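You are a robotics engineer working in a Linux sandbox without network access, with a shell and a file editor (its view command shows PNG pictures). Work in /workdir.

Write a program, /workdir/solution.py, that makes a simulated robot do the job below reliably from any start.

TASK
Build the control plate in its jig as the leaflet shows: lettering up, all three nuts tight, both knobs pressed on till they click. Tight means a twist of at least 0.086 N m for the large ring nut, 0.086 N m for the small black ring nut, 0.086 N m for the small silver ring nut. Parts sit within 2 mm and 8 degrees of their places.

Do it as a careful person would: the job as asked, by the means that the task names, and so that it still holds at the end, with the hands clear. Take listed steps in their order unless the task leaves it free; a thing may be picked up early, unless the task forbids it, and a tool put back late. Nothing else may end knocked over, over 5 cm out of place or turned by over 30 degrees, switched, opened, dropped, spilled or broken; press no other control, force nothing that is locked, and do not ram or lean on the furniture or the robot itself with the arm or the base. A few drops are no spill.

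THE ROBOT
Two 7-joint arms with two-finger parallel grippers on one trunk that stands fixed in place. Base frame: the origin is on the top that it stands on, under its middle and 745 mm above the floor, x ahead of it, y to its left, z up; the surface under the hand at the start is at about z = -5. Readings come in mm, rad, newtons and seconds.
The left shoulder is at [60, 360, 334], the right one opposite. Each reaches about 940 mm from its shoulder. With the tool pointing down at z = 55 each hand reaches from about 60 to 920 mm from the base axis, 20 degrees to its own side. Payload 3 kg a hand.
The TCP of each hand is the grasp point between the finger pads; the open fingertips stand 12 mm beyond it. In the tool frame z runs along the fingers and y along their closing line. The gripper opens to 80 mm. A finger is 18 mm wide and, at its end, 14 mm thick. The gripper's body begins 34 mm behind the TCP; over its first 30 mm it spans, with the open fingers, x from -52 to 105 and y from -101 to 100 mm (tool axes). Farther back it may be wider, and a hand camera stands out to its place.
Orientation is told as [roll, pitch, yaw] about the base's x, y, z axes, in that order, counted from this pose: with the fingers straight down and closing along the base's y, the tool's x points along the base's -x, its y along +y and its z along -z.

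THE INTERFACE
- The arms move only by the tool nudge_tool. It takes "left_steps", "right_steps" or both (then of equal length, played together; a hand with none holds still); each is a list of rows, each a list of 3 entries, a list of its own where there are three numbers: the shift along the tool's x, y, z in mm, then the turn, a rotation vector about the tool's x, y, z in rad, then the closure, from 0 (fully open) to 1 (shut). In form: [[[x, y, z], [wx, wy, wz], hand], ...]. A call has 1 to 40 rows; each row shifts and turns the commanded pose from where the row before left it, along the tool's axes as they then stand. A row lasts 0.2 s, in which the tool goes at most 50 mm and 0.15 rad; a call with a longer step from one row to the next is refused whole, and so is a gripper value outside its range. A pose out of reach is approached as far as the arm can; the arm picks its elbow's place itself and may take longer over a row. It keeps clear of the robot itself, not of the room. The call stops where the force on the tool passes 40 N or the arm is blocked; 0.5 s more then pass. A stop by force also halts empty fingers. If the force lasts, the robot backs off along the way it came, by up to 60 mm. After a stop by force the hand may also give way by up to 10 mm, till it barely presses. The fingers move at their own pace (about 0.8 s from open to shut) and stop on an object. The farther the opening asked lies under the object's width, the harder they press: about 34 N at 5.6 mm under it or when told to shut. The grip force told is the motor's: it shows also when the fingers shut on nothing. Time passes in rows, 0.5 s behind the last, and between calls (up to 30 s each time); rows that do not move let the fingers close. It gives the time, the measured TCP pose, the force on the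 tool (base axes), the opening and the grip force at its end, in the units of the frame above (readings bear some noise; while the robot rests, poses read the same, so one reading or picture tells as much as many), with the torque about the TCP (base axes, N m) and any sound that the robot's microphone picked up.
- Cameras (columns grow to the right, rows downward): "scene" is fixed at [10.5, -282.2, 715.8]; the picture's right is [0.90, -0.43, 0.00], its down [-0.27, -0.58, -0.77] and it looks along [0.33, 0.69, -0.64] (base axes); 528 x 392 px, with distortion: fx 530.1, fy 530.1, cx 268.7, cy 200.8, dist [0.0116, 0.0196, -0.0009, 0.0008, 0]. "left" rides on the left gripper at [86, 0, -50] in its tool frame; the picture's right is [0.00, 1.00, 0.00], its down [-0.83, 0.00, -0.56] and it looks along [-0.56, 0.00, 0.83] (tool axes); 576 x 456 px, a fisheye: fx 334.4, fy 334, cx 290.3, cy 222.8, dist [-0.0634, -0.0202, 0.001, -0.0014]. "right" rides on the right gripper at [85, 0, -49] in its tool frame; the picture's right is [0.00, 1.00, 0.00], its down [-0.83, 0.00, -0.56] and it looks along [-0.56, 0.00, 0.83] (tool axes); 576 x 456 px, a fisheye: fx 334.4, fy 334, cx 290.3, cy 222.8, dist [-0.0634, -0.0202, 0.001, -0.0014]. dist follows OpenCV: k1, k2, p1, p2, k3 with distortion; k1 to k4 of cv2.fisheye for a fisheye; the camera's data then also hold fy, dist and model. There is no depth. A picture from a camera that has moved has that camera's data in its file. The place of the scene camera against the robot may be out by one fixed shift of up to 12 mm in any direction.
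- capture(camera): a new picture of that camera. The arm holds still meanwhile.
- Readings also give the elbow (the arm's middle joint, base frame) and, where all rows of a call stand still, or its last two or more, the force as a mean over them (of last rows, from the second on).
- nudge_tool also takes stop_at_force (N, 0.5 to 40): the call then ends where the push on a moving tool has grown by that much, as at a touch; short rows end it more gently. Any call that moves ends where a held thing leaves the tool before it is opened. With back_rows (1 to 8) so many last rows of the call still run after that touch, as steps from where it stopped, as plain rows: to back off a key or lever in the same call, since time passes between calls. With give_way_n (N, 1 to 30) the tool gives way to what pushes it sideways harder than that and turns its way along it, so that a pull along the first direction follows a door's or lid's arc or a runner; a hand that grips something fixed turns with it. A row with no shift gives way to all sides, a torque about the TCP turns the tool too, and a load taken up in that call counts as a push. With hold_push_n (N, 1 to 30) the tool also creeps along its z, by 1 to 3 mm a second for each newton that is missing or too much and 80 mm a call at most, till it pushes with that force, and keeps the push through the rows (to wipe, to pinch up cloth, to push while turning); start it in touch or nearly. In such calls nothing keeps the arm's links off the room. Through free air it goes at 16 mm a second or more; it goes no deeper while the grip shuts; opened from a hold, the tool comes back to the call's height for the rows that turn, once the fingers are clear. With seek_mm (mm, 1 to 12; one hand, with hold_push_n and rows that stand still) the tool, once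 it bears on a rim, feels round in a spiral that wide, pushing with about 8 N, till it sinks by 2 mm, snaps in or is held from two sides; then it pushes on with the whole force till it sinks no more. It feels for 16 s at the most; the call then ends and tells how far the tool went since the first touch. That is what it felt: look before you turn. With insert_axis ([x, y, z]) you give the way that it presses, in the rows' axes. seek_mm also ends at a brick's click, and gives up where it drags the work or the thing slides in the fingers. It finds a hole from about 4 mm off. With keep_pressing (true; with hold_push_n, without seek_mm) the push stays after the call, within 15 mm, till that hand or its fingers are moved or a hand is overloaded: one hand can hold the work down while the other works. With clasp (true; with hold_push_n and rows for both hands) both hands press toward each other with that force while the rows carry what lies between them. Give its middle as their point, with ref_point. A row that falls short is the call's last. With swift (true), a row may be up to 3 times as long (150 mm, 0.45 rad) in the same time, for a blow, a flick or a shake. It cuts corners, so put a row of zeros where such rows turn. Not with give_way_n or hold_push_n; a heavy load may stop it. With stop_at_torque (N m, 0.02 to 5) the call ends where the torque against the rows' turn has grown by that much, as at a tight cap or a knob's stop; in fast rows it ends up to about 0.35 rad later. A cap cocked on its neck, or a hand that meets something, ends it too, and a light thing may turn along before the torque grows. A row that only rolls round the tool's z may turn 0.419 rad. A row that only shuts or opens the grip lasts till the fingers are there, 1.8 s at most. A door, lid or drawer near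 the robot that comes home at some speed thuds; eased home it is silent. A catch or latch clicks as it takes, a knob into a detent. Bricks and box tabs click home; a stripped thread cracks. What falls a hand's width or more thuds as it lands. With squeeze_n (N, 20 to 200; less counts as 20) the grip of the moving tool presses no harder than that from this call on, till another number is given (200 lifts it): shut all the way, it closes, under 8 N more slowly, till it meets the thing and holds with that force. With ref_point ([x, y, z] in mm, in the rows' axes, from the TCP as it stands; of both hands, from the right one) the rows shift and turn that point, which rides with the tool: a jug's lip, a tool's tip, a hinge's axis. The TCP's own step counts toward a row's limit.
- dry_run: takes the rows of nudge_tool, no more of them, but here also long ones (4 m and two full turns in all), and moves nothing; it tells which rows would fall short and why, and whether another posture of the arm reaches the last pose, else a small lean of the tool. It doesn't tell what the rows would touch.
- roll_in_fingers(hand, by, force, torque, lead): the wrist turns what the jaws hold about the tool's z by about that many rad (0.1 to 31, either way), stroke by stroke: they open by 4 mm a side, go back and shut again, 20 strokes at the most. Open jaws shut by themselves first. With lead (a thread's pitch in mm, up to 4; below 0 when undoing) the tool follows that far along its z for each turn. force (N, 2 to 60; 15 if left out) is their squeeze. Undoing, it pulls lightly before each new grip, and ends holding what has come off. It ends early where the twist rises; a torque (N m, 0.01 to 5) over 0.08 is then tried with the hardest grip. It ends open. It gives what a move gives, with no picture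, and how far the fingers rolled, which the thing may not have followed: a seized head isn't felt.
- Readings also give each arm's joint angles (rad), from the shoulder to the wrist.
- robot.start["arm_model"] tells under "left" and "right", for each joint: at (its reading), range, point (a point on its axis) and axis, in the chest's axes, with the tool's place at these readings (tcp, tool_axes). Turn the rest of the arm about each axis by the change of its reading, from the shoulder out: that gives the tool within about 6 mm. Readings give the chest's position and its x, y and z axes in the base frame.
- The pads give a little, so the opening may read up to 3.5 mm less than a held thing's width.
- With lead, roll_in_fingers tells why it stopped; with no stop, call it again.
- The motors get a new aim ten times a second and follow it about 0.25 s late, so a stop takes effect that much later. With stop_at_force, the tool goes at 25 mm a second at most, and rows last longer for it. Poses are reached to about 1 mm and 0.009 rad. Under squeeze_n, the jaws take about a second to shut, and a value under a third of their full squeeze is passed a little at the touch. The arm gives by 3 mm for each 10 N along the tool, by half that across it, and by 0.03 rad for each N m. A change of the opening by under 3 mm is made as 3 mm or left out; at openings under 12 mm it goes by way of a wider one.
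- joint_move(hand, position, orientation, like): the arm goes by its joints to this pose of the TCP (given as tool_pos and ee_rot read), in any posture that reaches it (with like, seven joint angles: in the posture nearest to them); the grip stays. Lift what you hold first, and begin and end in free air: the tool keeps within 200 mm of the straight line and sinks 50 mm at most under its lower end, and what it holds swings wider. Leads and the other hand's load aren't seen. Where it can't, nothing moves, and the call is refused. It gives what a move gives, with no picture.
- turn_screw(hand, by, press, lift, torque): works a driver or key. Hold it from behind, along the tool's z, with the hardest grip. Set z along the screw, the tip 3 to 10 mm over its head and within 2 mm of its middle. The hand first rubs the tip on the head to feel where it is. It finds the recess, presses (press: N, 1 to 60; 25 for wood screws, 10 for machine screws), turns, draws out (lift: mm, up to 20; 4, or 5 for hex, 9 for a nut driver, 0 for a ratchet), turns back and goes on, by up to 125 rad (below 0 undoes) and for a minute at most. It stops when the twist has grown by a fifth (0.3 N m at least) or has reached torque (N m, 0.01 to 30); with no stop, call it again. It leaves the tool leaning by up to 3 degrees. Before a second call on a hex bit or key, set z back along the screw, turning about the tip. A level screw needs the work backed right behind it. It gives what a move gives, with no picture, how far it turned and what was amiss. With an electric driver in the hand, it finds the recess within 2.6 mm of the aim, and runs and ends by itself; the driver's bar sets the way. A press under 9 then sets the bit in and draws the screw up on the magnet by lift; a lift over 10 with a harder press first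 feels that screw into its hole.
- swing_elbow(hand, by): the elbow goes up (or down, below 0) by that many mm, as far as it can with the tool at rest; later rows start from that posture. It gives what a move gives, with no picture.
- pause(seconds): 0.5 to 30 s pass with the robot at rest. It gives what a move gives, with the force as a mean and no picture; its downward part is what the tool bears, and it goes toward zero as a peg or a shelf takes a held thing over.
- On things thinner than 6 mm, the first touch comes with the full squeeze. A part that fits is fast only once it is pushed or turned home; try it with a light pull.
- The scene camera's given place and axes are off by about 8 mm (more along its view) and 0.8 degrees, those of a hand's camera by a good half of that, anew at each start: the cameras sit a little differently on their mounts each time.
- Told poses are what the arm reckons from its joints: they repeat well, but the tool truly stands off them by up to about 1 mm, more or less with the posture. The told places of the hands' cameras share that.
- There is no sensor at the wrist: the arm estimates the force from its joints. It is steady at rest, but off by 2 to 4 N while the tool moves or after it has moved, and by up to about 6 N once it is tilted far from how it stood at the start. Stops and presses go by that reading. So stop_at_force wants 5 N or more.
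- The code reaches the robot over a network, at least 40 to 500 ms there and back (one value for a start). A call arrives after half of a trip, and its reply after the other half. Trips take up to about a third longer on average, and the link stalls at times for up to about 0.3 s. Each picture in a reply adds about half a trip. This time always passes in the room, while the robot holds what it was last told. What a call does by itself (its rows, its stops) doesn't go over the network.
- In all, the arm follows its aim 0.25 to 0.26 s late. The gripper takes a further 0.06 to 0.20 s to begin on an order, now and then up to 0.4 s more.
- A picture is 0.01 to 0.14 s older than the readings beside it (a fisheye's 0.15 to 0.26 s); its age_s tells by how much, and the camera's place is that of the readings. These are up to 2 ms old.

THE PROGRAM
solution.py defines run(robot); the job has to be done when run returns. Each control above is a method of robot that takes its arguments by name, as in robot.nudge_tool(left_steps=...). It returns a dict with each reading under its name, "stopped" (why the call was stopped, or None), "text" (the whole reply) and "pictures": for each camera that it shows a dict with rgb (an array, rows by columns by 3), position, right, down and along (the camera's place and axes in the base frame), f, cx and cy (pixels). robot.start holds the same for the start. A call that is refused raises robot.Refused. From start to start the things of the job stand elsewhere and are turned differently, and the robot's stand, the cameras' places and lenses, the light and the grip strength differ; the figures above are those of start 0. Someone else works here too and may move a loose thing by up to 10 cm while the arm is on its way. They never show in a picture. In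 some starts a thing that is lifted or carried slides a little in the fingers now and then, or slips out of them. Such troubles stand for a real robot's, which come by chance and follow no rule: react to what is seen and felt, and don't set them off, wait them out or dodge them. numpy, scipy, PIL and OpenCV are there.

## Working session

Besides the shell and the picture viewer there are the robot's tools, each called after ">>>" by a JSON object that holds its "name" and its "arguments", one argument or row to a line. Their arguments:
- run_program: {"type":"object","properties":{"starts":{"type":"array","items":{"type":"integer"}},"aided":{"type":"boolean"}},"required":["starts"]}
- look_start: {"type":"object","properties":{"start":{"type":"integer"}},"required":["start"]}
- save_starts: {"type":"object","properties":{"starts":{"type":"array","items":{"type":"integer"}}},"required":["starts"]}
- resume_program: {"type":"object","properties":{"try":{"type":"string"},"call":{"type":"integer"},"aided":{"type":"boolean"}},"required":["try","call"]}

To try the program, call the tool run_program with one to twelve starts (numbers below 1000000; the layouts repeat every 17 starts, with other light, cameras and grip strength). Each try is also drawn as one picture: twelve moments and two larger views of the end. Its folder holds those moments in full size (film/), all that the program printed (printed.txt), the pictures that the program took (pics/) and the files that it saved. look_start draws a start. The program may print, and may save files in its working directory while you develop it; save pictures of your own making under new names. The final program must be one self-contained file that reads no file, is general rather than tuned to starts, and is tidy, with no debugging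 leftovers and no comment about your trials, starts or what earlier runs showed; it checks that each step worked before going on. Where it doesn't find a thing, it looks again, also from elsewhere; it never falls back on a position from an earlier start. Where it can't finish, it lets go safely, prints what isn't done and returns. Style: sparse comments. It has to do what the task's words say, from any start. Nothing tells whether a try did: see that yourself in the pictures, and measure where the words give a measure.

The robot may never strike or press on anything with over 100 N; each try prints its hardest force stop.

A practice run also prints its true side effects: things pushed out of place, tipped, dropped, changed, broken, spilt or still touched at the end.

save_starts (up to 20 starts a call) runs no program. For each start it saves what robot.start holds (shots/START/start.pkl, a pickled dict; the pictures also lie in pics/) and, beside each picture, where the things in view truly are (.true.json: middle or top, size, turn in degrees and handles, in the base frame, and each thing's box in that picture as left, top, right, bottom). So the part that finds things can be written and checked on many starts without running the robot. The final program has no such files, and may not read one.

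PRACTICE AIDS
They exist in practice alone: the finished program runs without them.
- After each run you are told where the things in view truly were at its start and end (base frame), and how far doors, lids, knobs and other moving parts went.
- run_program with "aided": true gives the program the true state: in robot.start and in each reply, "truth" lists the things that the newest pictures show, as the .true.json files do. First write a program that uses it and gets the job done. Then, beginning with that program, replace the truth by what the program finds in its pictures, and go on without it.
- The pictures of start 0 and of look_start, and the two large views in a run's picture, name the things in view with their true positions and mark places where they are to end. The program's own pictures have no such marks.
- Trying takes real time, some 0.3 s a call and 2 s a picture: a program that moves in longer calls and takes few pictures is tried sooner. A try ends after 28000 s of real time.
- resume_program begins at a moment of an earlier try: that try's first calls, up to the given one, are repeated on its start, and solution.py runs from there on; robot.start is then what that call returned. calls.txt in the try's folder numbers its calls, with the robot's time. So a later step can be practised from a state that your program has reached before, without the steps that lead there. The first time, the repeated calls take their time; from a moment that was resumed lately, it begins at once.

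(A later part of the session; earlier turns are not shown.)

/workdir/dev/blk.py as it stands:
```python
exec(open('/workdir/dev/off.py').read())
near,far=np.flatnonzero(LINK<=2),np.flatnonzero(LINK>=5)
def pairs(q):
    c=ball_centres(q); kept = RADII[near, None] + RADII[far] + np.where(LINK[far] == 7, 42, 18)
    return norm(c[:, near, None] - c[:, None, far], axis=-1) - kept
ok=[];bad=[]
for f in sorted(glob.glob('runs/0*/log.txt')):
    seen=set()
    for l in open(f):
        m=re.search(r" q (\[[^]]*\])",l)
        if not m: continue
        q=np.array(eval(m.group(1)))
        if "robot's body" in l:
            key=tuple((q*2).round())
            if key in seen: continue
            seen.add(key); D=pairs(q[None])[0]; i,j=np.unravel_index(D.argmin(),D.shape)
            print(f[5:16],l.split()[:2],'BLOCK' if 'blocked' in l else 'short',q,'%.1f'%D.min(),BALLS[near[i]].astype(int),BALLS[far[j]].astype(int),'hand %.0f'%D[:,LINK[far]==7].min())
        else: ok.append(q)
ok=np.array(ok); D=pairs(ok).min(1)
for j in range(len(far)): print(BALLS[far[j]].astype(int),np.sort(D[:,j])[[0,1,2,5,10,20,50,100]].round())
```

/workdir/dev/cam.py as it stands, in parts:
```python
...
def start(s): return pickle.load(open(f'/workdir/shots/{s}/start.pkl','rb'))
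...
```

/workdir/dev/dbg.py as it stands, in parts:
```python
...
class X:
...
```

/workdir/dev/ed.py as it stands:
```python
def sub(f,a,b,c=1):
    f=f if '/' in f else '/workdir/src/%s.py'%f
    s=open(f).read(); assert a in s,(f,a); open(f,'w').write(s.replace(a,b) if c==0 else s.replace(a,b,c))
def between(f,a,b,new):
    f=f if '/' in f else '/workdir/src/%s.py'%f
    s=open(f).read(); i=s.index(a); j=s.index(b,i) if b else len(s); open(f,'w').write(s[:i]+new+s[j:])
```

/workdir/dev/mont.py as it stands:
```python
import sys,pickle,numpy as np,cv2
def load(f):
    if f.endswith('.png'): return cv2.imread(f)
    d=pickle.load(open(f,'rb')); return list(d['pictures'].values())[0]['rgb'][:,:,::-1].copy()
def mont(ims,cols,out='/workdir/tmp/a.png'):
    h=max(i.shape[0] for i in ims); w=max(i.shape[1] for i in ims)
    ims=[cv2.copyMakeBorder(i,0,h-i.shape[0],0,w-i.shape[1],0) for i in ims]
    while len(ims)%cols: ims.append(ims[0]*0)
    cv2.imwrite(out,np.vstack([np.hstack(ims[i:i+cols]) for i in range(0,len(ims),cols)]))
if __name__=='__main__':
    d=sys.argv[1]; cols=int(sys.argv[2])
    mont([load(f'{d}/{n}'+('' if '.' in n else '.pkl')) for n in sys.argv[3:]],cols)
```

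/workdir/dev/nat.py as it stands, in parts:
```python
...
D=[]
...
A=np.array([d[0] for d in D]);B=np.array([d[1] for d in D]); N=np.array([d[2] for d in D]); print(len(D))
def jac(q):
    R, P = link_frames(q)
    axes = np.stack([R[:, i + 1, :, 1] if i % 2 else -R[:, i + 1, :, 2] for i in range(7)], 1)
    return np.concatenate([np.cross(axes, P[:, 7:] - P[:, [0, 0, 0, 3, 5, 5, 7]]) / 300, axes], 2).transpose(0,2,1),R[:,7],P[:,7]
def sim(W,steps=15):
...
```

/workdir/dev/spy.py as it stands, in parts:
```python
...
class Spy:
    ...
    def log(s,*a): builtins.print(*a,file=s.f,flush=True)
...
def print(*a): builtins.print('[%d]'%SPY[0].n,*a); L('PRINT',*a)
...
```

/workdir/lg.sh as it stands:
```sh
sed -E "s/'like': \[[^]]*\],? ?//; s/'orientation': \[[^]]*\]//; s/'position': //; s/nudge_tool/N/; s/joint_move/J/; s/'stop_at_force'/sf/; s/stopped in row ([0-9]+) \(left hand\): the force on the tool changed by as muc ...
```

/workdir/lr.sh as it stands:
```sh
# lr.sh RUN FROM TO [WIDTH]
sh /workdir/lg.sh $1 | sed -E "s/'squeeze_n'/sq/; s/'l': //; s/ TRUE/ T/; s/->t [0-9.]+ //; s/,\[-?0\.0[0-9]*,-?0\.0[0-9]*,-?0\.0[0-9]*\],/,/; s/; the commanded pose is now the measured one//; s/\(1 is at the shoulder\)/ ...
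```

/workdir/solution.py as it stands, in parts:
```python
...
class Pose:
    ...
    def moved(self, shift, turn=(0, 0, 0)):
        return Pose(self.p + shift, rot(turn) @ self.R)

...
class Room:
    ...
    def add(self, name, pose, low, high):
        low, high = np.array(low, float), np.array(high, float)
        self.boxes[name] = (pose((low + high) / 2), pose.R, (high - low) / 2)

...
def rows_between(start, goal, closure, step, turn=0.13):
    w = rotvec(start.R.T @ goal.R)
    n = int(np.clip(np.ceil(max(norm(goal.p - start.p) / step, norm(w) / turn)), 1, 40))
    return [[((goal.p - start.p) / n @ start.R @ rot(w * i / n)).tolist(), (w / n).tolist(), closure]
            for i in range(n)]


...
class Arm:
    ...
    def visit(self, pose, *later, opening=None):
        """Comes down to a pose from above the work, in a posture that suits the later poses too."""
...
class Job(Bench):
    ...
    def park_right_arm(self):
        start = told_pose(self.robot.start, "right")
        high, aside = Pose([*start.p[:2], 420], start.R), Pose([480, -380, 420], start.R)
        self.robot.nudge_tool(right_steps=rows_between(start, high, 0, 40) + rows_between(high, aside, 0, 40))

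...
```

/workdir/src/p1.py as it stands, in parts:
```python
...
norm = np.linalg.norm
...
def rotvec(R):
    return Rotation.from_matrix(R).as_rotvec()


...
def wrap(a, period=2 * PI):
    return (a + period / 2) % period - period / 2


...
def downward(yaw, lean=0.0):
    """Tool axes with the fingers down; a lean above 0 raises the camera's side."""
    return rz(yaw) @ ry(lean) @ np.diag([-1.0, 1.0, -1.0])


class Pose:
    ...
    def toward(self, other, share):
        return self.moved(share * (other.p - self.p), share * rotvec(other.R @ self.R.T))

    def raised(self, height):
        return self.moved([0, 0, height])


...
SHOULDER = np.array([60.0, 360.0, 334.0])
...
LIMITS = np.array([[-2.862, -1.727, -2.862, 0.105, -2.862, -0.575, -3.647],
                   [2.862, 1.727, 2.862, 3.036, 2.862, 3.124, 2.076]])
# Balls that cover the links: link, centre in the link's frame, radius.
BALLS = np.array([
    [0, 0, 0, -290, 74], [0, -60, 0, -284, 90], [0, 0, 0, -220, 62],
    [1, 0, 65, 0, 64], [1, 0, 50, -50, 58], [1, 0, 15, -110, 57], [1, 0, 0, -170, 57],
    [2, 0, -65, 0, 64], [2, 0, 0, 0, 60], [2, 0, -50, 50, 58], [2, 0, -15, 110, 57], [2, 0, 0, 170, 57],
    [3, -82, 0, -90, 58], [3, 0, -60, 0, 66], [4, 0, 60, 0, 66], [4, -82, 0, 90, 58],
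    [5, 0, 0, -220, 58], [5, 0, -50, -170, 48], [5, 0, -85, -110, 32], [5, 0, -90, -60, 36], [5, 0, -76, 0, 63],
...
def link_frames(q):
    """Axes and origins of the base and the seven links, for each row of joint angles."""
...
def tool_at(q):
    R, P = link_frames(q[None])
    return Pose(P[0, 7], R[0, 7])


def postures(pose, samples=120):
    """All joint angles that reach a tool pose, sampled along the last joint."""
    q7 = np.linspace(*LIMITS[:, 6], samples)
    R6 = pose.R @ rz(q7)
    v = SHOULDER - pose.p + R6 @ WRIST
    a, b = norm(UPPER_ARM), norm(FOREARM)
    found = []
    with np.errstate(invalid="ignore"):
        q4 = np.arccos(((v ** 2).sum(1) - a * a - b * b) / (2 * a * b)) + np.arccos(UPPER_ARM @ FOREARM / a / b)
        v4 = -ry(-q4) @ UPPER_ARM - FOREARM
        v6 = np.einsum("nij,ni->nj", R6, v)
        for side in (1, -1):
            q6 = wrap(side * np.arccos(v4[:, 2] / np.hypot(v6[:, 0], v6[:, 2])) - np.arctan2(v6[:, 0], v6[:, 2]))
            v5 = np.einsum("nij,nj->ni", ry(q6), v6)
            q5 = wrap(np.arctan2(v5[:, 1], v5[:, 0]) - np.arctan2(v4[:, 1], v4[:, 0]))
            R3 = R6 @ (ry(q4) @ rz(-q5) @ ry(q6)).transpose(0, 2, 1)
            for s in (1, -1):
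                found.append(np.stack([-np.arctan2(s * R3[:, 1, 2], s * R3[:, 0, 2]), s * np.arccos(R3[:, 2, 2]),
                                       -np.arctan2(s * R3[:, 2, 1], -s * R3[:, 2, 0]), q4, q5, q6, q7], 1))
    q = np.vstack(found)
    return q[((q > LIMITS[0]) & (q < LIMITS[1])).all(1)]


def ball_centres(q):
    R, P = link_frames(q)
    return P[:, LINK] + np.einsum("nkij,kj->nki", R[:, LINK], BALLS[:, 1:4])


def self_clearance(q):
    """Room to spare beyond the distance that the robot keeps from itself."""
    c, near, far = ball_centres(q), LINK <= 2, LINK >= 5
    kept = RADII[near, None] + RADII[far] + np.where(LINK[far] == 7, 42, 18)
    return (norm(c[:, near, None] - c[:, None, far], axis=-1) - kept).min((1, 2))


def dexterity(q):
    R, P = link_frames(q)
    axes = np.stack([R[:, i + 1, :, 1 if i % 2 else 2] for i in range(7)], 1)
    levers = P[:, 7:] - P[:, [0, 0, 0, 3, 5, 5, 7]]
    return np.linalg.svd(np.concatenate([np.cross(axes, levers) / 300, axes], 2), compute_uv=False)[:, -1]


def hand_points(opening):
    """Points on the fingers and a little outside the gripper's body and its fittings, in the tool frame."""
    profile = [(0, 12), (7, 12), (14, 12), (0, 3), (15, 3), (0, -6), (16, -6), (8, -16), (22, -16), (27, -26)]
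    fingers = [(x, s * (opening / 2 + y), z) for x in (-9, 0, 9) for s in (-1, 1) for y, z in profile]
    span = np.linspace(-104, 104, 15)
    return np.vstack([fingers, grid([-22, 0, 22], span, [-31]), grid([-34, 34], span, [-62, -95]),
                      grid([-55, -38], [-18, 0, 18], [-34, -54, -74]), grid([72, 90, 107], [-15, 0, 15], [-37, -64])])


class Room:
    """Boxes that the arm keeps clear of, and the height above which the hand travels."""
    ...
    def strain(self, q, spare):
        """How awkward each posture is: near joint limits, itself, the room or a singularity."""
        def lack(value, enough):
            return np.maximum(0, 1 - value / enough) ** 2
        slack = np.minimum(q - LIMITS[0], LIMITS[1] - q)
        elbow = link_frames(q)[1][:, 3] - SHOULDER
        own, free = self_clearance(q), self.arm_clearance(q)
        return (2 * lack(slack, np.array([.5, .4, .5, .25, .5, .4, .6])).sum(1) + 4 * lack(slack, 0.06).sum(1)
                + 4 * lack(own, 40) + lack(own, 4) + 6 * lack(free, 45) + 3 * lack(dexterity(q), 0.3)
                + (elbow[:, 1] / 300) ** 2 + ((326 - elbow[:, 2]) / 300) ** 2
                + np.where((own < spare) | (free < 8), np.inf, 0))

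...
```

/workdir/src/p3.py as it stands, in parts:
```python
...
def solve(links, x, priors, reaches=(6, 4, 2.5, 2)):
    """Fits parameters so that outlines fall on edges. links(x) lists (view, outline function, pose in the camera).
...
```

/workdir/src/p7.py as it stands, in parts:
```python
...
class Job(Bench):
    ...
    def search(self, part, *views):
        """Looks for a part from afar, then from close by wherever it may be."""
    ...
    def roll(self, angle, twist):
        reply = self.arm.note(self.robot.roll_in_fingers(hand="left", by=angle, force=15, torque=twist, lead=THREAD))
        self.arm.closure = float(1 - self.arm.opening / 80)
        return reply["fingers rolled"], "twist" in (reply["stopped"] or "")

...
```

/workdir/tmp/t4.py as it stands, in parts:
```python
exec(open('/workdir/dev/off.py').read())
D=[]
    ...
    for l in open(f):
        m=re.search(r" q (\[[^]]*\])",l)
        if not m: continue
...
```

```bash
cd /workdir && grep -h -A0 REFUSED runs/027_start22/log.txt runs/027_start25/log.txt runs/027_start17/log.txt| sed -E "s/'position': //; s/'orientation': //; s/, /,/g; s/   REFUSED joint_move //" | cut -c1-260 | head -40; sh lr.sh 027_start25 186 222 230
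```

```text
{[305.415,132.465,207.958],'like': [1.316,-0.652,-0.647,3.006,1.907,0.141,0.553],[-0.055,0.876,1.757]} it found no way there; nothing moved from [0.878,0.426,-0.853,2.639,2.424,-0.382,1.119]
{[368.75,329.211,124.055],'like': [1.097,-0.113,-0.75,2.822,2.166,-0.121,0.836],[-0.065,0.327,2.674]} it found no way there; nothing moved from [0.878,0.426,-0.853,2.639,2.424,-0.382,1.119]
--
{[249.445,321.301,94.38],'like': [0.892,0.231,-0.238,2.737,2.706,-0.469,-0.377],[0.002,-0.35,1.693]} it found no way there; nothing moved from [0.853,0.23,-0.246,2.74,2.667,-0.461,-0.389]
{[249.445,321.301,94.38],'like': [0.81,0.226,-0.145,2.742,2.667,-0.475,-0.329],[0.002,-0.35,1.693]} it found no way there; nothing moved from [0.853,0.23,-0.246,2.74,2.667,-0.461,-0.389]
{[249.445,321.301,94.38],'like': [0.968,0.238,-0.324,2.732,2.745,-0.463,-0.425],[0.002,-0.35,1.693]} it found no way there; nothing moved from [0.853,0.23,-0.246,2.74,2.667,-0.461,-0.389]
{[249.445,321.301,94.38],'like': [0.721,0.222,-0.047,2.748,2.627,-0.482,-0.281],[0.002,-0.35,1.693]} it found no way there; nothing moved from [0.853,0.23,-0.246,2.74,2.667,-0.461,-0.389]
{[249.445,321.301,94.38],'like': [1.037,0.245,-0.404,2.727,2.784,-0.458,-0.473],[0.002,-0.35,1.693]} it found no way there; nothing moved from [0.853,0.23,-0.246,2.74,2.667,-0.461,-0.389]
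--
{[249.445,321.301,94.38],'like': [0.626,0.221,0.057,2.754,2.587,-0.491,-0.232],[0.002,-0.35,1.693]} it found no way there; nothing moved from [0.784,0.223,-0.14,2.745,2.642,-0.473,-0.325]
--
{[249.445,321.301,94.38],'like': [0.527,0.221,0.165,2.761,2.547,-0.5,-0.184],[0.002,-0.35,1.693]} it found no way there; nothing moved from [0.588,0.218,0.087,2.759,2.562,-0.492,-0.215]
{[250.568,323.417,94.514],'like': [0.806,0.225,-0.149,2.744,2.659,-0.474,-0.329],[0.001,-0.35,1.693]} it found no way there; nothing moved from [0.588,0.218,0.087,2.759,2.562,-0.492,-0.215]
{[249.445,321.301,94.38],'like': [0.424,0.224,0.275,2.768,2.506,-0.51,-0.136],[0.002,-0.35,1.693]} it found no way there; nothing moved from [0.588,0.218,0.087,2.759,2.562,-0.492,-0.215]
{[250.288,322.888,94.481],'like': [0.42,0.223,0.274,2.769,2.501,-0.51,-0.136],[0.001,-0.35,1.693]} it found no way there; nothing moved from [0.588,0.218,0.087,2.759,2.562,-0.492,-0.215]
{[250.568,323.417,94.514],'like': [0.418,0.223,0.274,2.77,2.499,-0.509,-0.136],[0.001,-0.35,1.693]} it found no way there; nothing moved from [0.588,0.218,0.087,2.759,2.562,-0.492,-0.215]
{[250.709,323.681,94.531],'like': [0.716,0.221,-0.05,2.75,2.619,-0.481,-0.281],[0.001,-0.35,1.693]} it found no way there; nothing moved from [0.588,0.218,0.087,2.759,2.562,-0.492,-0.215]
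--
{[249.356,321.321,95.266],'like': [0.621,0.217,0.062,2.755,2.587,-0.493,-0.232],[0.002,-0.35,1.693]} it found no way there; nothing moved from [0.578,0.187,0.101,2.761,2.595,-0.518,-0.25]
{[249.356,321.321,95.266],'like': [0.519,0.218,0.172,2.762,2.547,-0.503,-0.184],[0.002,-0.35,1.693]} it found no way there; nothing moved from [0.578,0.187,0.101,2.761,2.595,-0.518,-0.25]
{[249.356,321.321,95.266],'like': [0.621,0.217,0.062,2.755,2.587,-0.493,-0.232],[0.002,-0.35,1.693]} it found no way there; nothing moved from [0.578,0.187,0.101,2.761,2.595,-0.518,-0.25]
{[249.356,321.321,95.266],'like': [0.519,0.218,0.172,2.762,2.547,-0.503,-0.184],[0.002,-0.35,1.693]} it found no way there; nothing moved from [0.578,0.187,0.101,2.761,2.595,-0.518,-0.25]
{[249.356,321.321,95.266],'like': [0.718,0.219,-0.044,2.749,2.627,-0.485,-0.281],[0.002,-0.35,1.693]} it found no way there; nothing moved from [0.578,0.187,0.101,2.761,2.595,-0.518,-0.25]
{[249.356,321.321,95.266],'like': [0.415,0.221,0.285,2.769,2.506,-0.513,-0.136],[0.002,-0.35,1.693]} it found no way there; nothing moved from [0.578,0.187,0.101,2.761,2.595,-0.518,-0.25]
{[249.356,321.321,95.266],'like': [0.718,0.219,-0.044,2.749,2.627,-0.485,-0.281],[0.002,-0.35,1.693]} it found no way there; nothing moved from [0.578,0.187,0.101,2.761,2.595,-0.518,-0.25]
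{[249.356,321.321,95.266],'like': [0.415,0.221,0.285,2.769,2.506,-0.513,-0.136],[0.002,-0.35,1.693]} it found no way there; nothing moved from [0.578,0.187,0.101,2.761,2.595,-0.518,-0.25]
{[249.356,321.321,95.266],'like': [0.718,0.219,-0.044,2.749,2.627,-0.485,-0.281],[0.002,-0.35,1.693]} it found no way there; nothing moved from [0.578,0.187,0.101,2.761,2.595,-0.518,-0.25]
{[249.326,321.327,98.08],'like': [0.696,0.208,-0.022,2.751,2.625,-0.495,-0.281],[0.001,-0.35,1.693]} it found no way there; nothing moved from [0.578,0.187,0.101,2.761,2.595,-0.518,-0.25]
{[249.326,321.327,98.08],'like': [0.372,0.213,0.328,2.771,2.504,-0.524,-0.136],[0.001,-0.35,1.693]} it found no way there; nothing moved from [0.578,0.187,0.101,2.761,2.595,-0.518,-0.25]
{[249.326,321.327,98.08],'like': [0.794,0.211,-0.13,2.745,2.664,-0.487,-0.329],[0.001,-0.35,1.693]} it found no way there; nothing moved from [0.578,0.187,0.101,2.761,2.595,-0.518,-0.25]
--
{[331.048,583.915,159.748],'like': [-1.893,-0.105,1.546,2.655,2.352,-0.268,-1.257],[-0.149,-0.392,1.503]} it found no way there; nothing moved from [-1.648,-1.295,1.499,3.033,1.475,1.295,-0.003]
--
{[330.076,470.976,78.377],'like': [1.815,-0.505,-1.986,2.634,2.097,-0.536,-0.761],[0.002,0.002,1.626]} it found no way there; nothing moved from [0.935,0.459,-1.114,2.831,1.351,0.421,0.161]
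--
{[296.353,391.96,99.377],'like': [1.81,-0.347,-1.71,2.782,2.281,-0.458,-0.617],[0.002,0.002,1.626]} it found no way there; nothing moved from [1.904,0.548,-1.768,3.032,1.206,0.581,0.586]
--
{[313.63,449.969,92.542],'like': [1.719,-0.466,-1.827,2.71,2.131,-0.539,-0.713],[0.002,-0.0,1.624]} it found no way there; nothing moved from [0.981,0.38,-1.084,2.869,1.325,0.346,0.239]
--
{[405.618,511.482,209.661],'like': [-0.485,-0.086,0.388,2.569,2.368,-0.399,-0.795],[-0.387,-0.274,1.81]} it found no way there; nothing moved from [1.595,0.632,-1.789,2.651,1.262,0.244,0.192]
187 N {sf: 15,(15,[-0.1,0.0,58.1],0.39)} p [314.0,556.2,41.8] [0.002,0.0,1.625] F [0.2,-0.4,0.7] T -0.15 w 49.1 0.0 q [0.76,0.54,-1.07,2.78,1.41,0.47,-0.01]
   ## seen plate c188 0.88 [312.1 566.9  16. ] yaw -87.0 tilt 0.0 T [312.0,567.0,17.0] y-87.0 t0 [16.0,18.0]
190 N {sf: 15,(1,[-0.8,1.1,-0.9],0.39)} p [312.9,557.3,42.9] [0.002,0.002,1.626] F [0.0,-1.2,0.1] T -0.05 w 49.1 0.0 q [0.76,0.53,-1.08,2.79,1.41,0.47,-0.01]
192 N {sf: 7,(17,[0.1,0.1,19.9],0.39)} p [312.3,556.8,22.5] [0.002,0.002,1.626] F [0.2,-0.1,1.1] T -0.06 w 49.1 0.0 q [0.67,0.61,-0.97,2.75,1.53,0.49,-0.1]
193 N {sq: 25,(2,[0,0,0],[0,0,0],1.0)} p [312.2,556.8,22.5] [0.002,0.002,1.626] F [-0.2,-0.2,1.2] T -0.06 w 35.4 21.2 q [0.67,0.61,-0.97,2.75,1.53,0.49,-0.1]
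195 N {sf: 15,(4,[0.0,0.0,-14.0],1.0)} p [312.4,556.7,35.9] [0.002,0.001,1.625] F [0.2,0.5,-2.6] T -0.22 w 35.4 22.0 q [0.72,0.55,-1.03,2.78,1.45,0.47,-0.04]
197 N {sf: 15,(12,[42.3,-14.6,-14.0],1.0)} p [328.5,515.6,50.5] [0.002,0.002,1.626] F [0.4,0.6,-1.5] T -0.09 w 35.4 21.4 q [0.94,0.46,-1.11,2.83,1.35,0.42,0.16]
   REFUSED J {[330.076,470.976,78.377],} it found no way there; nothing moved from [0.935,0.459,-1.114,2.831,1.351,0.421,0.161]
199 N {sf: 15,(14,[44.5,1.4,-27.9],1.0)} p [329.6,471.2,79.0] [0.002,0.0,1.626] F [-0.3,0.4,-3.0] T -0.05 w 35.4 21.6 q [1.44,0.37,-1.49,2.94,1.16,0.41,0.45]
201 N {sf: 15,(12,[40.3,15.8,-20.7],1.0)} p [316.4,429.5,99.5] [0.002,0.002,1.626] F [0.8,-0.1,-0.7] T -0.14 w 35.4 21.8 q [1.9,0.55,-1.77,3.03,1.21,0.58,0.59]
   REFUSED J {[296.353,391.96,99.377],} it found no way there; nothing moved from [1.904,0.548,-1.768,3.032,1.206,0.581,0.586]
202 dry {(4,[36.7,22.1,0.2],1.0)} would fall short: row 2,3,4 (row 2: joint 4 at its end ; short by 8.0 mm and 0.0 rad; another posture of the arm reaches the last pose)
203 N {sq: 25,(2,[0,0,0],[0,0,0],1.0)} p [316.7,429.6,99.5] [0.002,0.002,1.626] F [0.9,-0.3,-0.8] T -0.14 w 35.4 21.4 q [1.9,0.55,-1.77,3.03,1.21,0.58,0.59]
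205 N {sf: 15,(11,[-43.0,-1.4,-0.1],1.0)} p [315.6,472.3,99.5] [0.002,0.001,1.625] F [0.2,-0.6,-1.0] T -0.11 w 35.4 21.4 q [1.7,0.49,-1.76,3.0,1.14,0.53,0.46]
207 N {sf: 15,(11,[-41.9,-1.3,-0.1],1.0)} p [314.4,513.8,99.7] [0.002,0.002,1.626] F [-0.2,-0.9,-1.2] T -0.16 w 35.4 21.6 q [1.48,0.43,-1.72,2.95,1.06,0.49,0.37]
208 J {[313.646,556.299,99.456],} p [313.7,556.5,99.7] [0.002,0.002,1.623] F [0.8,-0.7,-0.6] T -0.14 w 35.4 21.7 q [1.2,0.61,-1.56,2.86,1.21,0.66,0.16]
210 N {sf: 15,(16,[-0.0,-0.1,60.1],1.0)} p [313.6,556.1,38.7] [0.002,0.002,1.625] F [0.3,0.4,0.9] T -0.14 w 35.4 21.7 q [0.83,0.64,-1.12,2.78,1.49,0.57,-0.04]
211 N {sf: 7,(38,[-0.1,-0.1,45.0],1.0)} p [313.9,556.7,22.3] [0.002,0.002,1.623] F [0.3,-0.8,1.7] T -0.02 w 35.4 21.5 q [0.76,0.69,-1.03,2.74,1.57,0.58,-0.1] TOUCH 17
212 N {sq: 200,(2,[0,0,0],[0,0,0],0.4)} p [313.9,556.7,22.2] [0.002,0.002,1.625] F [0.4,-0.9,1.0] T -0.02 w 48.3 0.1 q [0.76,0.69,-1.03,2.74,1.57,0.58,-0.1]
214 N {sf: 15,(8,[-0.0,0.0,-30.0],0.4)} p [313.4,555.8,52.7] [0.002,0.002,1.625] F [-0.3,0.6,-1.1] T -0.14 w 48.3 0.0 q [0.89,0.59,-1.19,2.8,1.4,0.55,0.01]
   ## PRINT Trying again: the arm finds no way to [274. 355. 100.].
217 N {sf: 15,(13,[0.1,0.1,-48.0],0.4)} p [313.6,556.3,100.3] [0.002,0.002,1.625] F [0.7,0.0,-1.0] T -0.18 w 48.3 0.2 q [1.21,0.58,-1.57,2.87,1.18,0.63,0.17]
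218 N {sq: 200,(2,[0,0,0],[0,0,0],0.0)} p [313.6,556.3,100.2] [0.002,0.002,1.625] F [0.7,0.2,-0.9] T -0.18 w 80.0 0.1 q [1.21,0.58,-1.57,2.87,1.18,0.63,0.17]
219 J {[350.233,535.723,160.896],} p [350.5,535.9,160.8] [-0.005,0.347,-0.524] F [-0.3,-0.7,-1.3] T -0.07 w 80.0 0.1 q [1.84,0.3,-2.23,2.78,-0.06,0.76,-0.9]
221 N {sq: 200,(2,[0,0,0],[0,0,0],0.25)} p [350.4,535.8,160.7] [-0.004,0.347,-0.529] F [-0.2,-0.8,-1.5] T -0.18 w 60.0 0.0 q [1.84,0.3,-2.23,2.78,-0.06,0.76,-0.91]
222 J {[361.147,553.84,138.332],} p [360.7,554.3,138.5] [-0.283,-0.234,-2.553] F [-0.1,-1.5,-1.3] T -0.16 w 60.0 0.0 q [0.94,-0.31,-1.47,2.64,-0.72,0.96,-2.52]
```

```bash
cd /workdir && cat > tmp/t5.py <<'E'
exec(open('/workdir/dev/off.py').read())
for f in sorted(glob.glob('runs/02[37]*/log.txt')):
    prev=None
    if not any(k in f for k in('start5/','start17','start7/','start15')): continue
    for l in open(f):
        m=re.search(r" q (\[[^]]*\])",l)
        if not m: continue
        q=np.array(eval(m.group(1))); yaw=eval(re.search(r" p \[[^]]*\] (\[[^]]*\])",l).group(1))[2]
        if 'roll_in' in l and "'by': 1.5" not in l:
            print(f[5:16],l.split()[0],l.split()[3],prev[0],'dyaw %.2f'%wrap(yaw-prev[1]),(q-prev[0]),self_clearance(np.array([prev[0],q])).round(),l[l.index('fingers rolled')+15:][:45].strip())
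        prev=q,yaw
Q=np.array([[0.892,0.231,-0.238,2.737,2.706,-0.469,-0.377],[0.853,0.23,-0.246,2.74,2.667,-0.461,-0.389],[1.037,0.245,-0.404,2.727,2.784,-0.458,-0.473],[0.784,0.223,-0.14,2.745,2.642,-0.473,-0.325],[0.588,0.218,0.087,2.759,2.562,-0.492,-0.215],[0.418,0.223,0.274,2.77,2.499,-0.509,-0.136]])
print(self_clearance(Q))
E
python3 tmp/t5.py; grep -n -B6 -A2 -m1 "REFUSED.*249.445" runs/027_start22/log.txt | cut -c1-280
```

```text
023_start5/ 380 14, [-1.27  0.18  1.26  3.01  1.96 -0.19  0.59] dyaw 0.35 [ 0.11 -0.01 -0.19 -0.08  0.34  0.   -0.07] [ 4. 19.] 8.029 strokes: 8
023_start5/ 381 14, [-1.16  0.17  1.07  2.93  2.3  -0.19  0.52] dyaw -0.01 [ 0.03  0.01 -0.07 -0.03  0.07 -0.01 -0.13] [19. 25.] 7.33 strokes: 7
023_start5/ 382 14, [-1.13  0.18  1.    2.9   2.37 -0.2   0.39] dyaw -0.02 [ 0.    0.01 -0.03 -0.01  0.03  0.   -0.08] [25. 24.] 8.378 strokes: 8
027_start17 275 16.0, [-0.08  0.28 -0.26  2.6  -2.88 -0.28 -3.31] dyaw 2.84 [ 0.55  0.09 -0.7   0.14  0.78 -0.06  1.96] [47. 44.] 16.005 strokes: 7
027_start17 287 16.0, [ 0.42  0.35 -0.92  2.73 -2.14 -0.34 -1.45] dyaw -0.31 [-0.08 -0.02  0.08 -0.01 -0.05  0.04 -0.25] [50. 59.] 16.005 strokes: 7
027_start17 299 8.611, [ 0.37  0.35 -0.86  2.71 -2.2  -0.33 -1.64] dyaw -1.47 [-0.35 -0.05  0.44 -0.09 -0.48  0.06 -0.92] [62. 64.] 1.117 strokes: 3 stopped: the twist at the w
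027_start17 349 16.0, [ 0.11  0.26 -0.25  2.64 -2.88 -0.25 -2.85] dyaw -0.29 [-0.07  0.    0.05  0.01  0.    0.01 -0.31] [59. 37.] 16.005 strokes: 6
027_start17 365 16.0, [-0.68  0.31  0.85  2.74  2.25 -0.3  -1.6 ] dyaw -0.29 [-0.25  0.12  0.28  0.08 -0.35 -0.11  0.07] [48. 33.] 16.005 strokes: 7
027_start17 377 10.479, [-0.83  0.36  1.03  2.8   1.99 -0.34 -1.58] dyaw -1.62 [-0.26  0.23  0.23  0.05 -0.28 -0.22 -1.4 ] [37. 45.] 1.117 strokes: 3 stopped: the twist at the w
027_start17 427 16.0, [-2.55 -0.28  2.51  2.7  -2.5  -0.27 -1.02] dyaw 0.49 [ 0.62 -0.25 -0.67  0.14  0.78 -0.24 -0.28] [86. -8.] 5.76 strokes: 3
027_start17 443 16.0, [-2.58 -0.27  2.56  2.69 -2.54 -0.26 -2.79] dyaw -0.89 [-0.03 -0.01  0.03 -0.01 -0.02  0.   -0.87] [52. 36.] 12.392 strokes: 8
027_start17 458 16.0, [-0.53  0.32  0.93  2.77  2.15 -0.31 -1.54] dyaw 0.26 [-0.08  0.03  0.09  0.02 -0.09 -0.03  0.35] [43. 59.] 12.933 strokes: 8 stopped: the twist at the
[8.108 8.999 8.451 8.823 8.313 7.921]
203-245 nudge_tool {'stop_at_force': 15, 'l': (11, [40.8, -1.3, -14.9], [-0.002, -0.001, -0.007], 1.0)} ->t 422.1 p [301.7, 441.6, 66.8] [0.0, -0.344, 1.679] F [2.6, -0.1, -1.1] T 0.31 w 35.7 22.7 q [0.63, 0.36, -0.46, 2.68, 2.51, -0.29, -0.65]
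204-247 nudge_tool {'stop_at_force': 15, 'l': (13, [29.1, 15.3, -40.1], [-0.003, -0.002, -0.005], 1.0)} ->t 425.5 p [289.8, 399.2, 95.1] [0.002, -0.354, 1.684] F [2.4, -1.1, -4.0] T 0.23 w 35.7 22.7 q [0.73, 0.25, -0.4, 2.71, 2.57, -0.42, -0.58]
205-249 nudge_tool {'stop_at_force': 15, 'l': (12, [36.9, 24.5, -13.1], [-0.002, 0.001, -0.004], 1.0)} ->t 428.6 p [271.2, 357.2, 94.8] [0.002, -0.353, 1.684] F [3.0, -1.4, -2.3] T 0.31 w 35.7 22.0 q [0.88, 0.24, -0.39, 2.73, 2.67, -0.44, -0.51]
206-250 dry {'l': (4, [31.3, 25.6, -11.2], [-0.002, 0.001, -0.005], 1.0)} left hand would fall short: row 4 (row 4: the arm would meet the robot's body; short by 5.0 mm and 0.0 rad; another posture of the arm reaches the last pose)
207-251 joint_move {'position': [263.77, 345.341, 94.492], 'like': [0.897, 0.238, -0.355, 2.731, 2.686, -0.447, -0.473], 'orientation': [0.002, -0.35, 1.689]} ->t 429.6 p [263.9, 345.1, 93.9] [0.002, -0.353, 1.686] F [3.6, -1.9, -2.4] T 0.3 w 35.7 23.1 q [0.91, 0.24, -0.36, 2.73,
208-252 joint_move {'position': [256.607, 333.321, 94.436], 'like': [0.898, 0.234, -0.3, 2.735, 2.696, -0.457, -0.425], 'orientation': [0.002, -0.35, 1.691]} ->t 430.6 p [256.6, 333.0, 94.5] [0.0, -0.351, 1.688] F [2.2, -1.3, -2.0] T 0.39 w 35.7 22.9 q [0.85, 0.23, -0.25, 2.74, 2
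209:   REFUSED joint_move {'position': [249.445, 321.301, 94.38], 'like': [0.892, 0.231, -0.238, 2.737, 2.706, -0.469, -0.377], 'orientation': [0.002, -0.35, 1.693]} it found no way there; nothing moved from [0.853, 0.23, -0.246, 2.74, 2.667, -0.461, -0.389]
210-   REFUSED joint_move {'position': [249.445, 321.301, 94.38], 'like': [0.81, 0.226, -0.145, 2.742, 2.667, -0.475, -0.329], 'orientation': [0.002, -0.35, 1.693]} it found no way there; nothing moved from [0.853, 0.23, -0.246, 2.74, 2.667, -0.461, -0.389]
211-   REFUSED joint_move {'position': [249.445, 321.301, 94.38], 'like': [0.968, 0.238, -0.324, 2.732, 2.745, -0.463, -0.425], 'orientation': [0.002, -0.35, 1.693]} it found no way there; nothing moved from [0.853, 0.23, -0.246, 2.74, 2.667, -0.461, -0.389]
```

```bash
cd /workdir && python3 dev/blk.py | cut -c1-220; cat >> tmp/t5.py <<'E'
E
python3 - <<'E'
exec(open('/workdir/dev/blk.py').read().split('ok=[]')[0])
q=np.array([0.892,0.231,-0.238,2.737,2.706,-0.469,-0.377]); D=pairs(q[None])[0]
for k in np.argsort(D.ravel())[:6]:
    i,j=np.unravel_index(k,D.shape); print(D[i,j].round(1),BALLS[near[i]],BALLS[far[j]],ball_centres(q[None])[0,[near[i],far[j]]].round().tolist())
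E
```

```text
014_start11 ['42', 'joint_move'] BLOCK [ 0.06  0.14 -0.44  2.85 -1.77 -0.11  1.32] 30.3 [ 1  0 65  0 64] [  5   0 -90 -60  36] hand 69
023_start5/ ['110', 'joint_move'] BLOCK [ 0.52  0.02 -0.97  2.88 -1.86 -0.19 -0.41] -8.4 [ 1  0 65  0 64] [  5   0 -90 -60  36] hand 77
023_start5/ ['328', 'nudge_tool'] short [ 0.89  0.24 -0.26  2.74  2.7  -0.46 -0.39] 5.7 [   0    0    0 -220   62] [  7   0  72 -60  31] hand 6
023_start5/ ['345', 'nudge_tool'] short [ 0.64  0.4   0.1   2.73  2.4  -0.42  0.04] 6.1 [   0    0    0 -220   62] [  7   0  72 -60  31] hand 6
026_start17 ['44', 'nudge_tool'] short [ 1.86  0.78 -1.4   3.03  1.6   0.6   0.14] 18.3 [ 1  0 65  0 64] [ 6  0  0  0 54] hand 49
027_start18 ['248', 'nudge_tool'] BLOCK [ 0.74  0.24 -1.18  2.88 -2.21 -0.28 -0.3 ] 1.8 [ 1  0 65  0 64] [  5   0 -90 -60  36] hand 28
027_start18 ['255', 'nudge_tool'] BLOCK [ 0.77  0.24 -1.2   2.88 -2.23 -0.28 -0.27] 3.0 [ 1  0 65  0 64] [  5   0 -90 -60  36] hand 26
027_start18 ['339', 'nudge_tool'] BLOCK [ 0.66  0.23 -1.11  2.89 -2.19 -0.25 -0.32] -1.7 [ 1  0 65  0 64] [  5   0 -90 -60  36] hand 25
027_start22 ['329', 'nudge_tool'] BLOCK [ 1.61  0.19 -1.21  2.89 -2.35 -0.25 -0.51] 9.0 [ 1  0 65  0 64] [  5   0 -90 -60  36] hand 33
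027_start22 ['339', 'nudge_tool'] BLOCK [ 1.66  0.19 -1.25  2.9  -2.35 -0.26 -0.5 ] 6.0 [ 1  0 65  0 64] [  5   0 -90 -60  36] hand 28
027_start22 ['389', 'nudge_tool'] BLOCK [ 1.66  0.19 -1.26  2.89 -2.37 -0.26 -0.49] 10.6 [ 1  0 65  0 64] [  5   0 -90 -60  36] hand 29
027_start24 ['151', 'nudge_tool'] BLOCK [-2.24  0.14  1.41  2.98  2.33 -0.2   0.74] -14.4 [  2   0 -65   0  64] [  6 -88   0 -42  52] hand 17
[   5    0    0 -220   58] [40. 40. 40. 41. 42. 44. 50. 53.]
[   5    0  -50 -170   48] [15. 22. 23. 27. 32. 37. 42. 46.]
[   5    0  -85 -110   32] [-1. -1. -0.  5.  6. 12. 20. 25.]
[  5   0 -90 -60  36] [-9. -8. -8. -2. -1.  4. 15. 19.]
[  5   0 -76   0  63] [-4. -3. -2.  3.  6.  9. 19. 24.]
[ 6  0  0  0 54] [17. 17. 17. 17. 17. 20. 26. 38.]
[  6 -88   0 -42  52] [-15. -10.  -4.  -2.  -1.  -0.   9.  18.]
[  6 -88   0  15  48] [ 5.  6.  7.  8.  9.  9. 20. 28.]
[   7    0    0 -130   47] [ 4.  7.  8.  8.  9. 10. 20. 28.]
[   7    0   58 -125   32] [-26. -13.  -7.   7.  11.  17.  25.  32.]
[  7 -34   0 -56  22] [-7. -0.  0.  1.  9. 14. 32. 46.]
[  7  91   0 -60  21] [-5. -3. -2. -1. 12. 16. 26. 35.]
[  7  55   0 -75  15] [26. 30. 30. 34. 42. 46. 57. 68.]
[  7   0 -72 -60  31] [-3. -3. -2. -0.  2.  6. 22. 28.]
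[  7   0 -72 -90  31] [-1.  1.  2.  2.  3. 10. 20. 23.]
[  7   0 -36 -60  31] [ 6. 16. 21. 24. 27. 32. 40. 47.]
[  7   0 -36 -90  31] [ 8. 22. 24. 28. 29. 29. 35. 43.]
[  7   0   0 -60  31] [18. 18. 18. 21. 23. 34. 51. 59.]
[  7   0   0 -90  31] [20. 22. 24. 33. 35. 42. 46. 57.]
[  7   0  36 -60  31] [ 7. 14. 14. 15. 22. 26. 38. 46.]
[  7   0  36 -90  31] [ 9. 11. 21. 26. 27. 32. 43. 51.]
[  7   0  72 -60  31] [-4. -3. -2.  1.  2.  5. 10. 25.]
[  7   0  72 -90  31] [-12. -11.  -2.   0.   6.   8.  15.  28.]
8.1 [   0.    0.    0. -220.   62.] [  7.   0.  72. -60.  31.] [[60.0, 360.0, 114.0], [180.0, 292.0, 151.0]]
8.9 [   1.    0.    0. -170.   57.] [  7.   0.  72. -60.  31.] [[60.0, 360.0, 164.0], [180.0, 292.0, 151.0]]
15.4 [   1.    0.    0. -170.   57.] [  7.   0.  72. -90.  31.] [[60.0, 360.0, 164.0], [182.0, 282.0, 179.0]]
17.6 [   1.    0.   15. -110.   57.] [  7.   0.  72. -90.  31.] [[72.0, 369.0, 224.0], [182.0, 282.0, 179.0]]
22.1 [   1.    0.   15. -110.   57.] [  7.   0.  72. -60.  31.] [[72.0, 369.0, 224.0], [180.0, 292.0, 151.0]]
23.6 [   0.    0.    0. -220.   62.] [  7.   0.  72. -90.  31.] [[60.0, 360.0, 114.0], [182.0, 282.0, 179.0]]
```

```bash
cd /workdir && cp -r src tmp/src_027 && python3 - <<'E'
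exec(open('dev/ed.py').read())
sub('p1','''def postures(pose, samples=120):
    """All joint angles that reach a tool pose, sampled along the last joint."""
    q7 = np.linspace(*LIMITS[:, 6], samples)
''','''def postures(pose):
    """All joint angles that reach a tool pose, evenly sampled."""
    q7 = np.linspace(*LIMITS[:, 6], 700)
''')
sub('p1','''    return q[((q > LIMITS[0]) & (q < LIMITS[1])).all(1)]
''','''    q = q[((q > LIMITS[0]) & (q < LIMITS[1])).all(1)]
    run = np.cumsum(np.sqrt(np.diff(q, axis=0, prepend=q[:1]) ** 2 @ WEIGHTS))
    return q[np.unique(run // 0.2, return_index=True)[1]]
''')
sub('p1','''# Balls that cover''','''WEIGHTS = np.array([1, 4, 1, 4, 4, 4, 4])
# Balls that cover''')
between('p1','def dexterity(q):','def hand_points','''def jacobian(R, P):
    axes = np.stack([R[:, i + 1, :, 1] if i % 2 else -R[:, i + 1, :, 2] for i in range(7)], 1)
    return np.concatenate([np.cross(axes, P[:, 7:] - P[:, [0, 0, 0, 3, 5, 5, 7]]) / 300, axes], 2)


def drift(q, start, goal):
    """The postures that the arm takes by itself on a straight move, and whether they get there."""
    count = 2 + int(start.apart(goal) / 10)
    path = [q]
    for share in np.r_[1:count + 1, count, count] / count:
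        pose, (R, P), step = start.toward(goal, share), link_frames(path[-1]), 0
        error = np.c_[(pose.p - P[:, 7]) / 300, rotvec(pose.R @ R[:, 7].transpose(0, 2, 1))]
        J = jacobian(R, P)
        for _ in range(2):
            step = (J @ np.linalg.solve(J.transpose(0, 2, 1) @ J + 1e-4 * np.eye(6), error[..., None]))[..., 0]
            J = J * ((path[-1] + step > LIMITS[0]) & (path[-1] + step < LIMITS[1]))[..., None]
        path.append(np.clip(path[-1] + step, *LIMITS))
    return path, norm(error, axis=1) < 0.003


''')
sub('p1','3 * lack(dexterity(q), 0.3)','3 * lack(dexterity, 0.3)')
sub('p1','''        elbow = link_frames(q)[1][:, 3] - SHOULDER
''','''        R, P = link_frames(q)
        elbow, dexterity = P[:, 3] - SHOULDER, np.linalg.svd(jacobian(R, P), compute_uv=False)[:, -1]
''')
sub('p1','''    def raised(self, height):''','''    def apart(self, other):
        return max(norm(other.p - self.p), 80 * norm(rotvec(other.R @ self.R.T)))

    def raised(self, height):''')
E
cat > tmp/t6.py <<'E'
exec(open('/workdir/dev/nat.py').read().split("if __name__")[0])
E=[];OK=[]
t0=time.time()
for a,b in zip(A,B):
    p,ok=drift(a[None],tool_at(a),tool_at(b)); E.append(np.abs(p[-1][0]-b).max()); OK.append(ok[0])
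print((time.time()-t0)/len(A))
e=np.array(E); OK=np.array(OK); print(np.percentile(e[lim],[50,75,90,97,99]),np.percentile(e[~lim],[50,75,90,97]),OK[lim].mean(),OK[~lim].mean(),(~lim).sum())
for i in np.argsort(-e)[:14]: print(D[i][2:],A[i],B[i],e[i].round(2),OK[i])
P=Pose([280,360,60],downward(1)); t0=time.time(); q=postures(P); t1=time.time(); s=Room().strain(q,0); t2=time.time(); drift(q,P,P.raised(50)); print(len(q),t1-t0,t2-t1,time.time()-t2)
print(np.sort(np.diff(q,axis=0)**2@WEIGHTS)[-20:])
E
python3 tmp/t6.py
```

```text
1344
0.0028650304746060144
[0.006 0.012 0.05  0.119 0.165] [0.025 0.044 0.089 0.211] 0.997457627118644 0.9878048780487805 164
(9, '027_start17', '66') [ 1.44  0.46 -1.08  2.96  1.66  0.22  0.01] [-0.34  0.14  0.49  2.77  2.28 -0.32 -0.9 ] 3.2 False
(13, '027_start22', '143') [-1.37  0.12  0.66  3.    0.98  0.01 -2.12] [ 1.21  0.57 -1.78  3.01  1.3   0.66 -2.23] 3.03 True
(12, '023_start12', '48') [ 1.44  0.7  -1.13  2.94  1.71  0.47  0.21] [-0.52  0.17  0.55  2.76  2.3  -0.36 -0.76] 2.1 False
(15, '027_start25', '69') [-0.3   0.2   0.57  2.98  1.78 -0.28  0.12] [-0.66  0.35  0.88  3.04  1.41 -0.45  0.43] 1.36 False
(16, '027_start22', '269') [ 0.16  0.15 -0.26  2.81  2.11 -0.36 -0.54] [ 0.76  0.54 -0.73  2.8   2.06  0.   -0.28] 0.94 True
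(9, '027_start22', '163') [ 0.49  0.52 -0.65  2.6   2.55 -0.18  0.58] [ 0.81  0.66 -0.73  2.59  2.51 -0.22  1.17] 0.33 True
(10, '026_start17', '44') [ 1.54  0.3  -1.38  3.03  1.4   0.12  0.02] [ 1.86  0.78 -1.4   3.03  1.6   0.6   0.14] 0.31 True
(15, '027_start24', '139') [-0.55  0.2   0.26  2.77  2.86 -0.18  0.04] [-0.49  0.24  0.3   2.8   2.6  -0.14  0.39] 0.3 True
(17, '027_start25', '271') [ 0.36  0.24  0.58  2.83  2.26 -0.17  1.86] [ 0.7   0.3   0.21  2.77  2.43 -0.09  1.67] 0.27 True
(9, '027_start17', '126') [-1.32 -0.63  1.32  3.03  1.18  0.66 -0.22] [-1.26 -1.38  1.6   3.03  1.57  1.38 -0.46] 0.23 True
(7, '027_start21', '92') [ 1.16  0.43 -1.51  3.02  1.35  0.44  1.93] [ 1.34  1.14 -1.54  3.03  1.55  1.14  1.93] 0.21 True
(16, '027_start17', '533') [-1.08  0.73  0.95  2.56 -2.55 -0.22 -2.26] [-1.03  0.94  0.79  2.52 -2.48 -0.09 -2.51] 0.19 True
(6, '027_start26', '212') [-2.64 -0.23  2.7   2.7  -2.74 -0.25 -0.72] [-2.37 -0.19  2.42  2.71 -2.71 -0.31 -0.74] 0.18 True
(17, '027_start25', '131') [-2.11 -0.35  1.85  2.98  1.41  0.33 -0.1 ] [-1.65 -1.3   1.5   3.03  1.48  1.3  -0.  ] 0.18 True
73 0.0017058849334716797 0.007810354232788086 0.0071299076080322266
[  0.043   0.043   0.043   0.043   0.043   0.043   0.044   0.044   0.044   0.045   0.046   0.047   0.047   0.048   0.048   0.051   0.085  96.755 131.56  182.619]
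```

```bash
cd /workdir && cat > tmp/x1.py <<'E'

import pickle
def run(robot):
    job=Job(robot); job.park_right_arm(); arm=job.arm; rng=np.random.default_rng(1); out=[]
    job.room.ceiling=80
    job.room.add("wall", Pose(), [-900, 640, -100], [900, 2000, 1500]); job.room.add("leaf", Pose(), [440, 100, -100], [900, 700, 270])
    for yaw0 in (0.0, 2.0, -2.2):
        P0=Pose([320,360,130],downward(yaw0))
        try: arm.visit(P0,opening=30)
        except Trouble as e: print(e); continue
        print(arm.q); n=0
        for k in range(4000):
            az=rng.uniform(-0.9,0.9); d=np.array([np.cos(az),np.sin(az),0]); R=downward(yaw0+rng.uniform(-1.3,1.3),rng.choice([0,rng.uniform(-0.8,1.15)],p=[.3,.7])); z=rng.uniform(20,150)
            S=Pose(SHOULDER*[1,1,0]+d*290+[0,0,z]+R[:,2]*[1,1,0]*70,R); G=S.moved(-d*170)
            p1,ok=drift(arm.q[None],arm.aim,S)
            if not ok[0] or self_clearance(np.vstack(p1)).min()<22: continue
            p2=np.vstack(drift(p1[-1],S,G)[0]); c=self_clearance(p2)
            i=np.argmax(c<-10)
            if i<2 or np.minimum(p2[:i+1]-LIMITS[0],LIMITS[1]-p2[:i+1]).min()<0.01: continue
            B=S.toward(G,i/(len(p2)-3)); A=B.moved(d*45); C=B.moved(-d*27)
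            rows=rows_between(arm.aim,S,0.6,50,0.25)+rows_between(S,A,0.6,30); m=len(rows); rows+=rows_between(A,C,0.6,3.01)
            if len(rows)>40: continue
            t=robot.dry_run(left_steps=rows)['text']; out.append((arm.q,[(X.p,X.R) for X in (arm.aim,S,A,C)],m,len(rows)-m,t)); n+=1
            if n>=170: break
    pickle.dump(out,open('dry.pkl','wb')); print(len(out))
    for o in out[:6]: print(o[2:])
E
cat src/p?.py tmp/x1.py > solution.py
```

```text
(no output)
```

>>> {"name": "run_program", "arguments": {
  "starts": [0],
  "aided": true
}}

```text
start 0: the program ran to its end; ended at 111 s after 523 calls; force stops 0; side effects: none; picture: runs/028_start0/film.png
truly, at the start (base frame, mm): toggle switch middle [275.0, 622.0, 35.0], turned -94.0 degrees; blue volume pot middle [218.0, 367.0, 31.0], turned -11.0 degrees; green tone pot middle [311.0, 605.0, 31.0], turned 22.0 degrees; brass control plate middle [372.0, 570.0, 17.0], turned -94.0 degrees; large ring nut middle [254.0, 238.0, 19.0], turned -94.0 degrees; small black ring nut middle [251.0, 186.0, 19.0], turned -94.0 degrees; black dome knob middle [337.0, 202.0, 25.0], turned -94.0 degrees; small silver ring nut middle [247.0, 134.0, 19.0], turned -94.0 degrees; cream dome knob middle [333.0, 146.0, 25.0], turned -94.0 degrees; control plate leaflet middle [582.0, 290.0, 128.0], turned -85.0 degrees; alloy jig middle [308.0, 375.0, 19.0], turned -94.0 degrees; double-coil pickup leaflet middle [522.0, -231.0, 128.0], turned -94.0 degrees; control plate work board middle [308.0, 375.0, 9.0], turned -94.0 degrees; black bobbin middle [319.0, 13.0, 15.0], turned -94.0 degrees; bar magnet middle [330.0, -88.0, 18.0], turned -94.0 degrees
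truly, at the end (base frame, mm): toggle switch middle [275.0, 622.0, 35.0], turned -94.0 degrees; blue volume pot middle [218.0, 367.0, 31.0], turned -11.0 degrees; green tone pot middle [311.0, 605.0, 31.0], turned 22.0 degrees; brass control plate middle [372.0, 570.0, 17.0], turned -94.0 degrees; large ring nut middle [254.0, 238.0, 19.0], turned -94.0 degrees; small black ring nut middle [251.0, 186.0, 19.0], turned -94.0 degrees; black dome knob middle [337.0, 202.0, 25.0], turned -94.0 degrees; small silver ring nut middle [247.0, 134.0, 19.0], turned -94.0 degrees; cream dome knob middle [333.0, 146.0, 25.0], turned -94.0 degrees; alloy jig middle [308.0, 375.0, 19.0], turned -94.0 degrees; control plate work board middle [308.0, 375.0, 9.0], turned -94.0 degrees; control plate leaflet middle [582.0, 290.0, 128.0], turned -85.0 degrees; black bobbin middle [319.0, 13.0, 15.0], turned -94.0 degrees; cream bobbin middle [249.0, 18.0, 15.0], turned -94.0 degrees; double-coil pickup leaflet middle [522.0, -231.0, 128.0], turned -94.0 degrees
[ 1.119  0.159 -1.223  2.63  -2.813 -0.48  -3.538]
[ 1.312  0.323 -1.51   2.677 -2.475 -0.541 -1.925]
[ 1.297  0.295 -1.485  2.67  -2.525 -0.531  0.208]
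510
(8, 24, "left hand would fall short: row 25, 26, 27, 28, 29, 30, 31, 32 (row 25: the arm would meet the robot's body; short by 5.0 mm and 0.0 rad; no clear posture reaches the last pose from here; it does with the tool turned by [-0.489, 0.209, 0.0] rad about the base axes)")
(3, 24, "left hand would fall short: row 19, 20, 21, 22, 23, 24, 25, 26, 27 (row 19: the arm would meet the robot's body; short by 3.0 mm and 0.0 rad; no clear posture reaches the last pose from here; it does with the tool turned by [-0.192, 0.175, 0.0] rad about the base axes)")
(6, 24, "left hand would fall short: row 22, 23, 24, 25, 26, 27, 28, 29, 30 (row 22: the arm would meet the robot's body; short by 3.0 mm and 0.0 rad; no clear posture reaches the last pose from here; it does with the tool turned by [0.0, 0.506, 0.157] rad about the base axes)")
(6, 24, "left hand would fall short: row 4, 18, 19, 20, 21, 22, 23, 24, 25, 26, 27, 28, 29, 30 (row 4: the arm would meet the robot's body; short by 5.0 mm and 0.017 rad; no clear posture reaches the last pose from here)")
(5, 24, 'every row is in reach')
(6, 24, 'every row is in reach')
```

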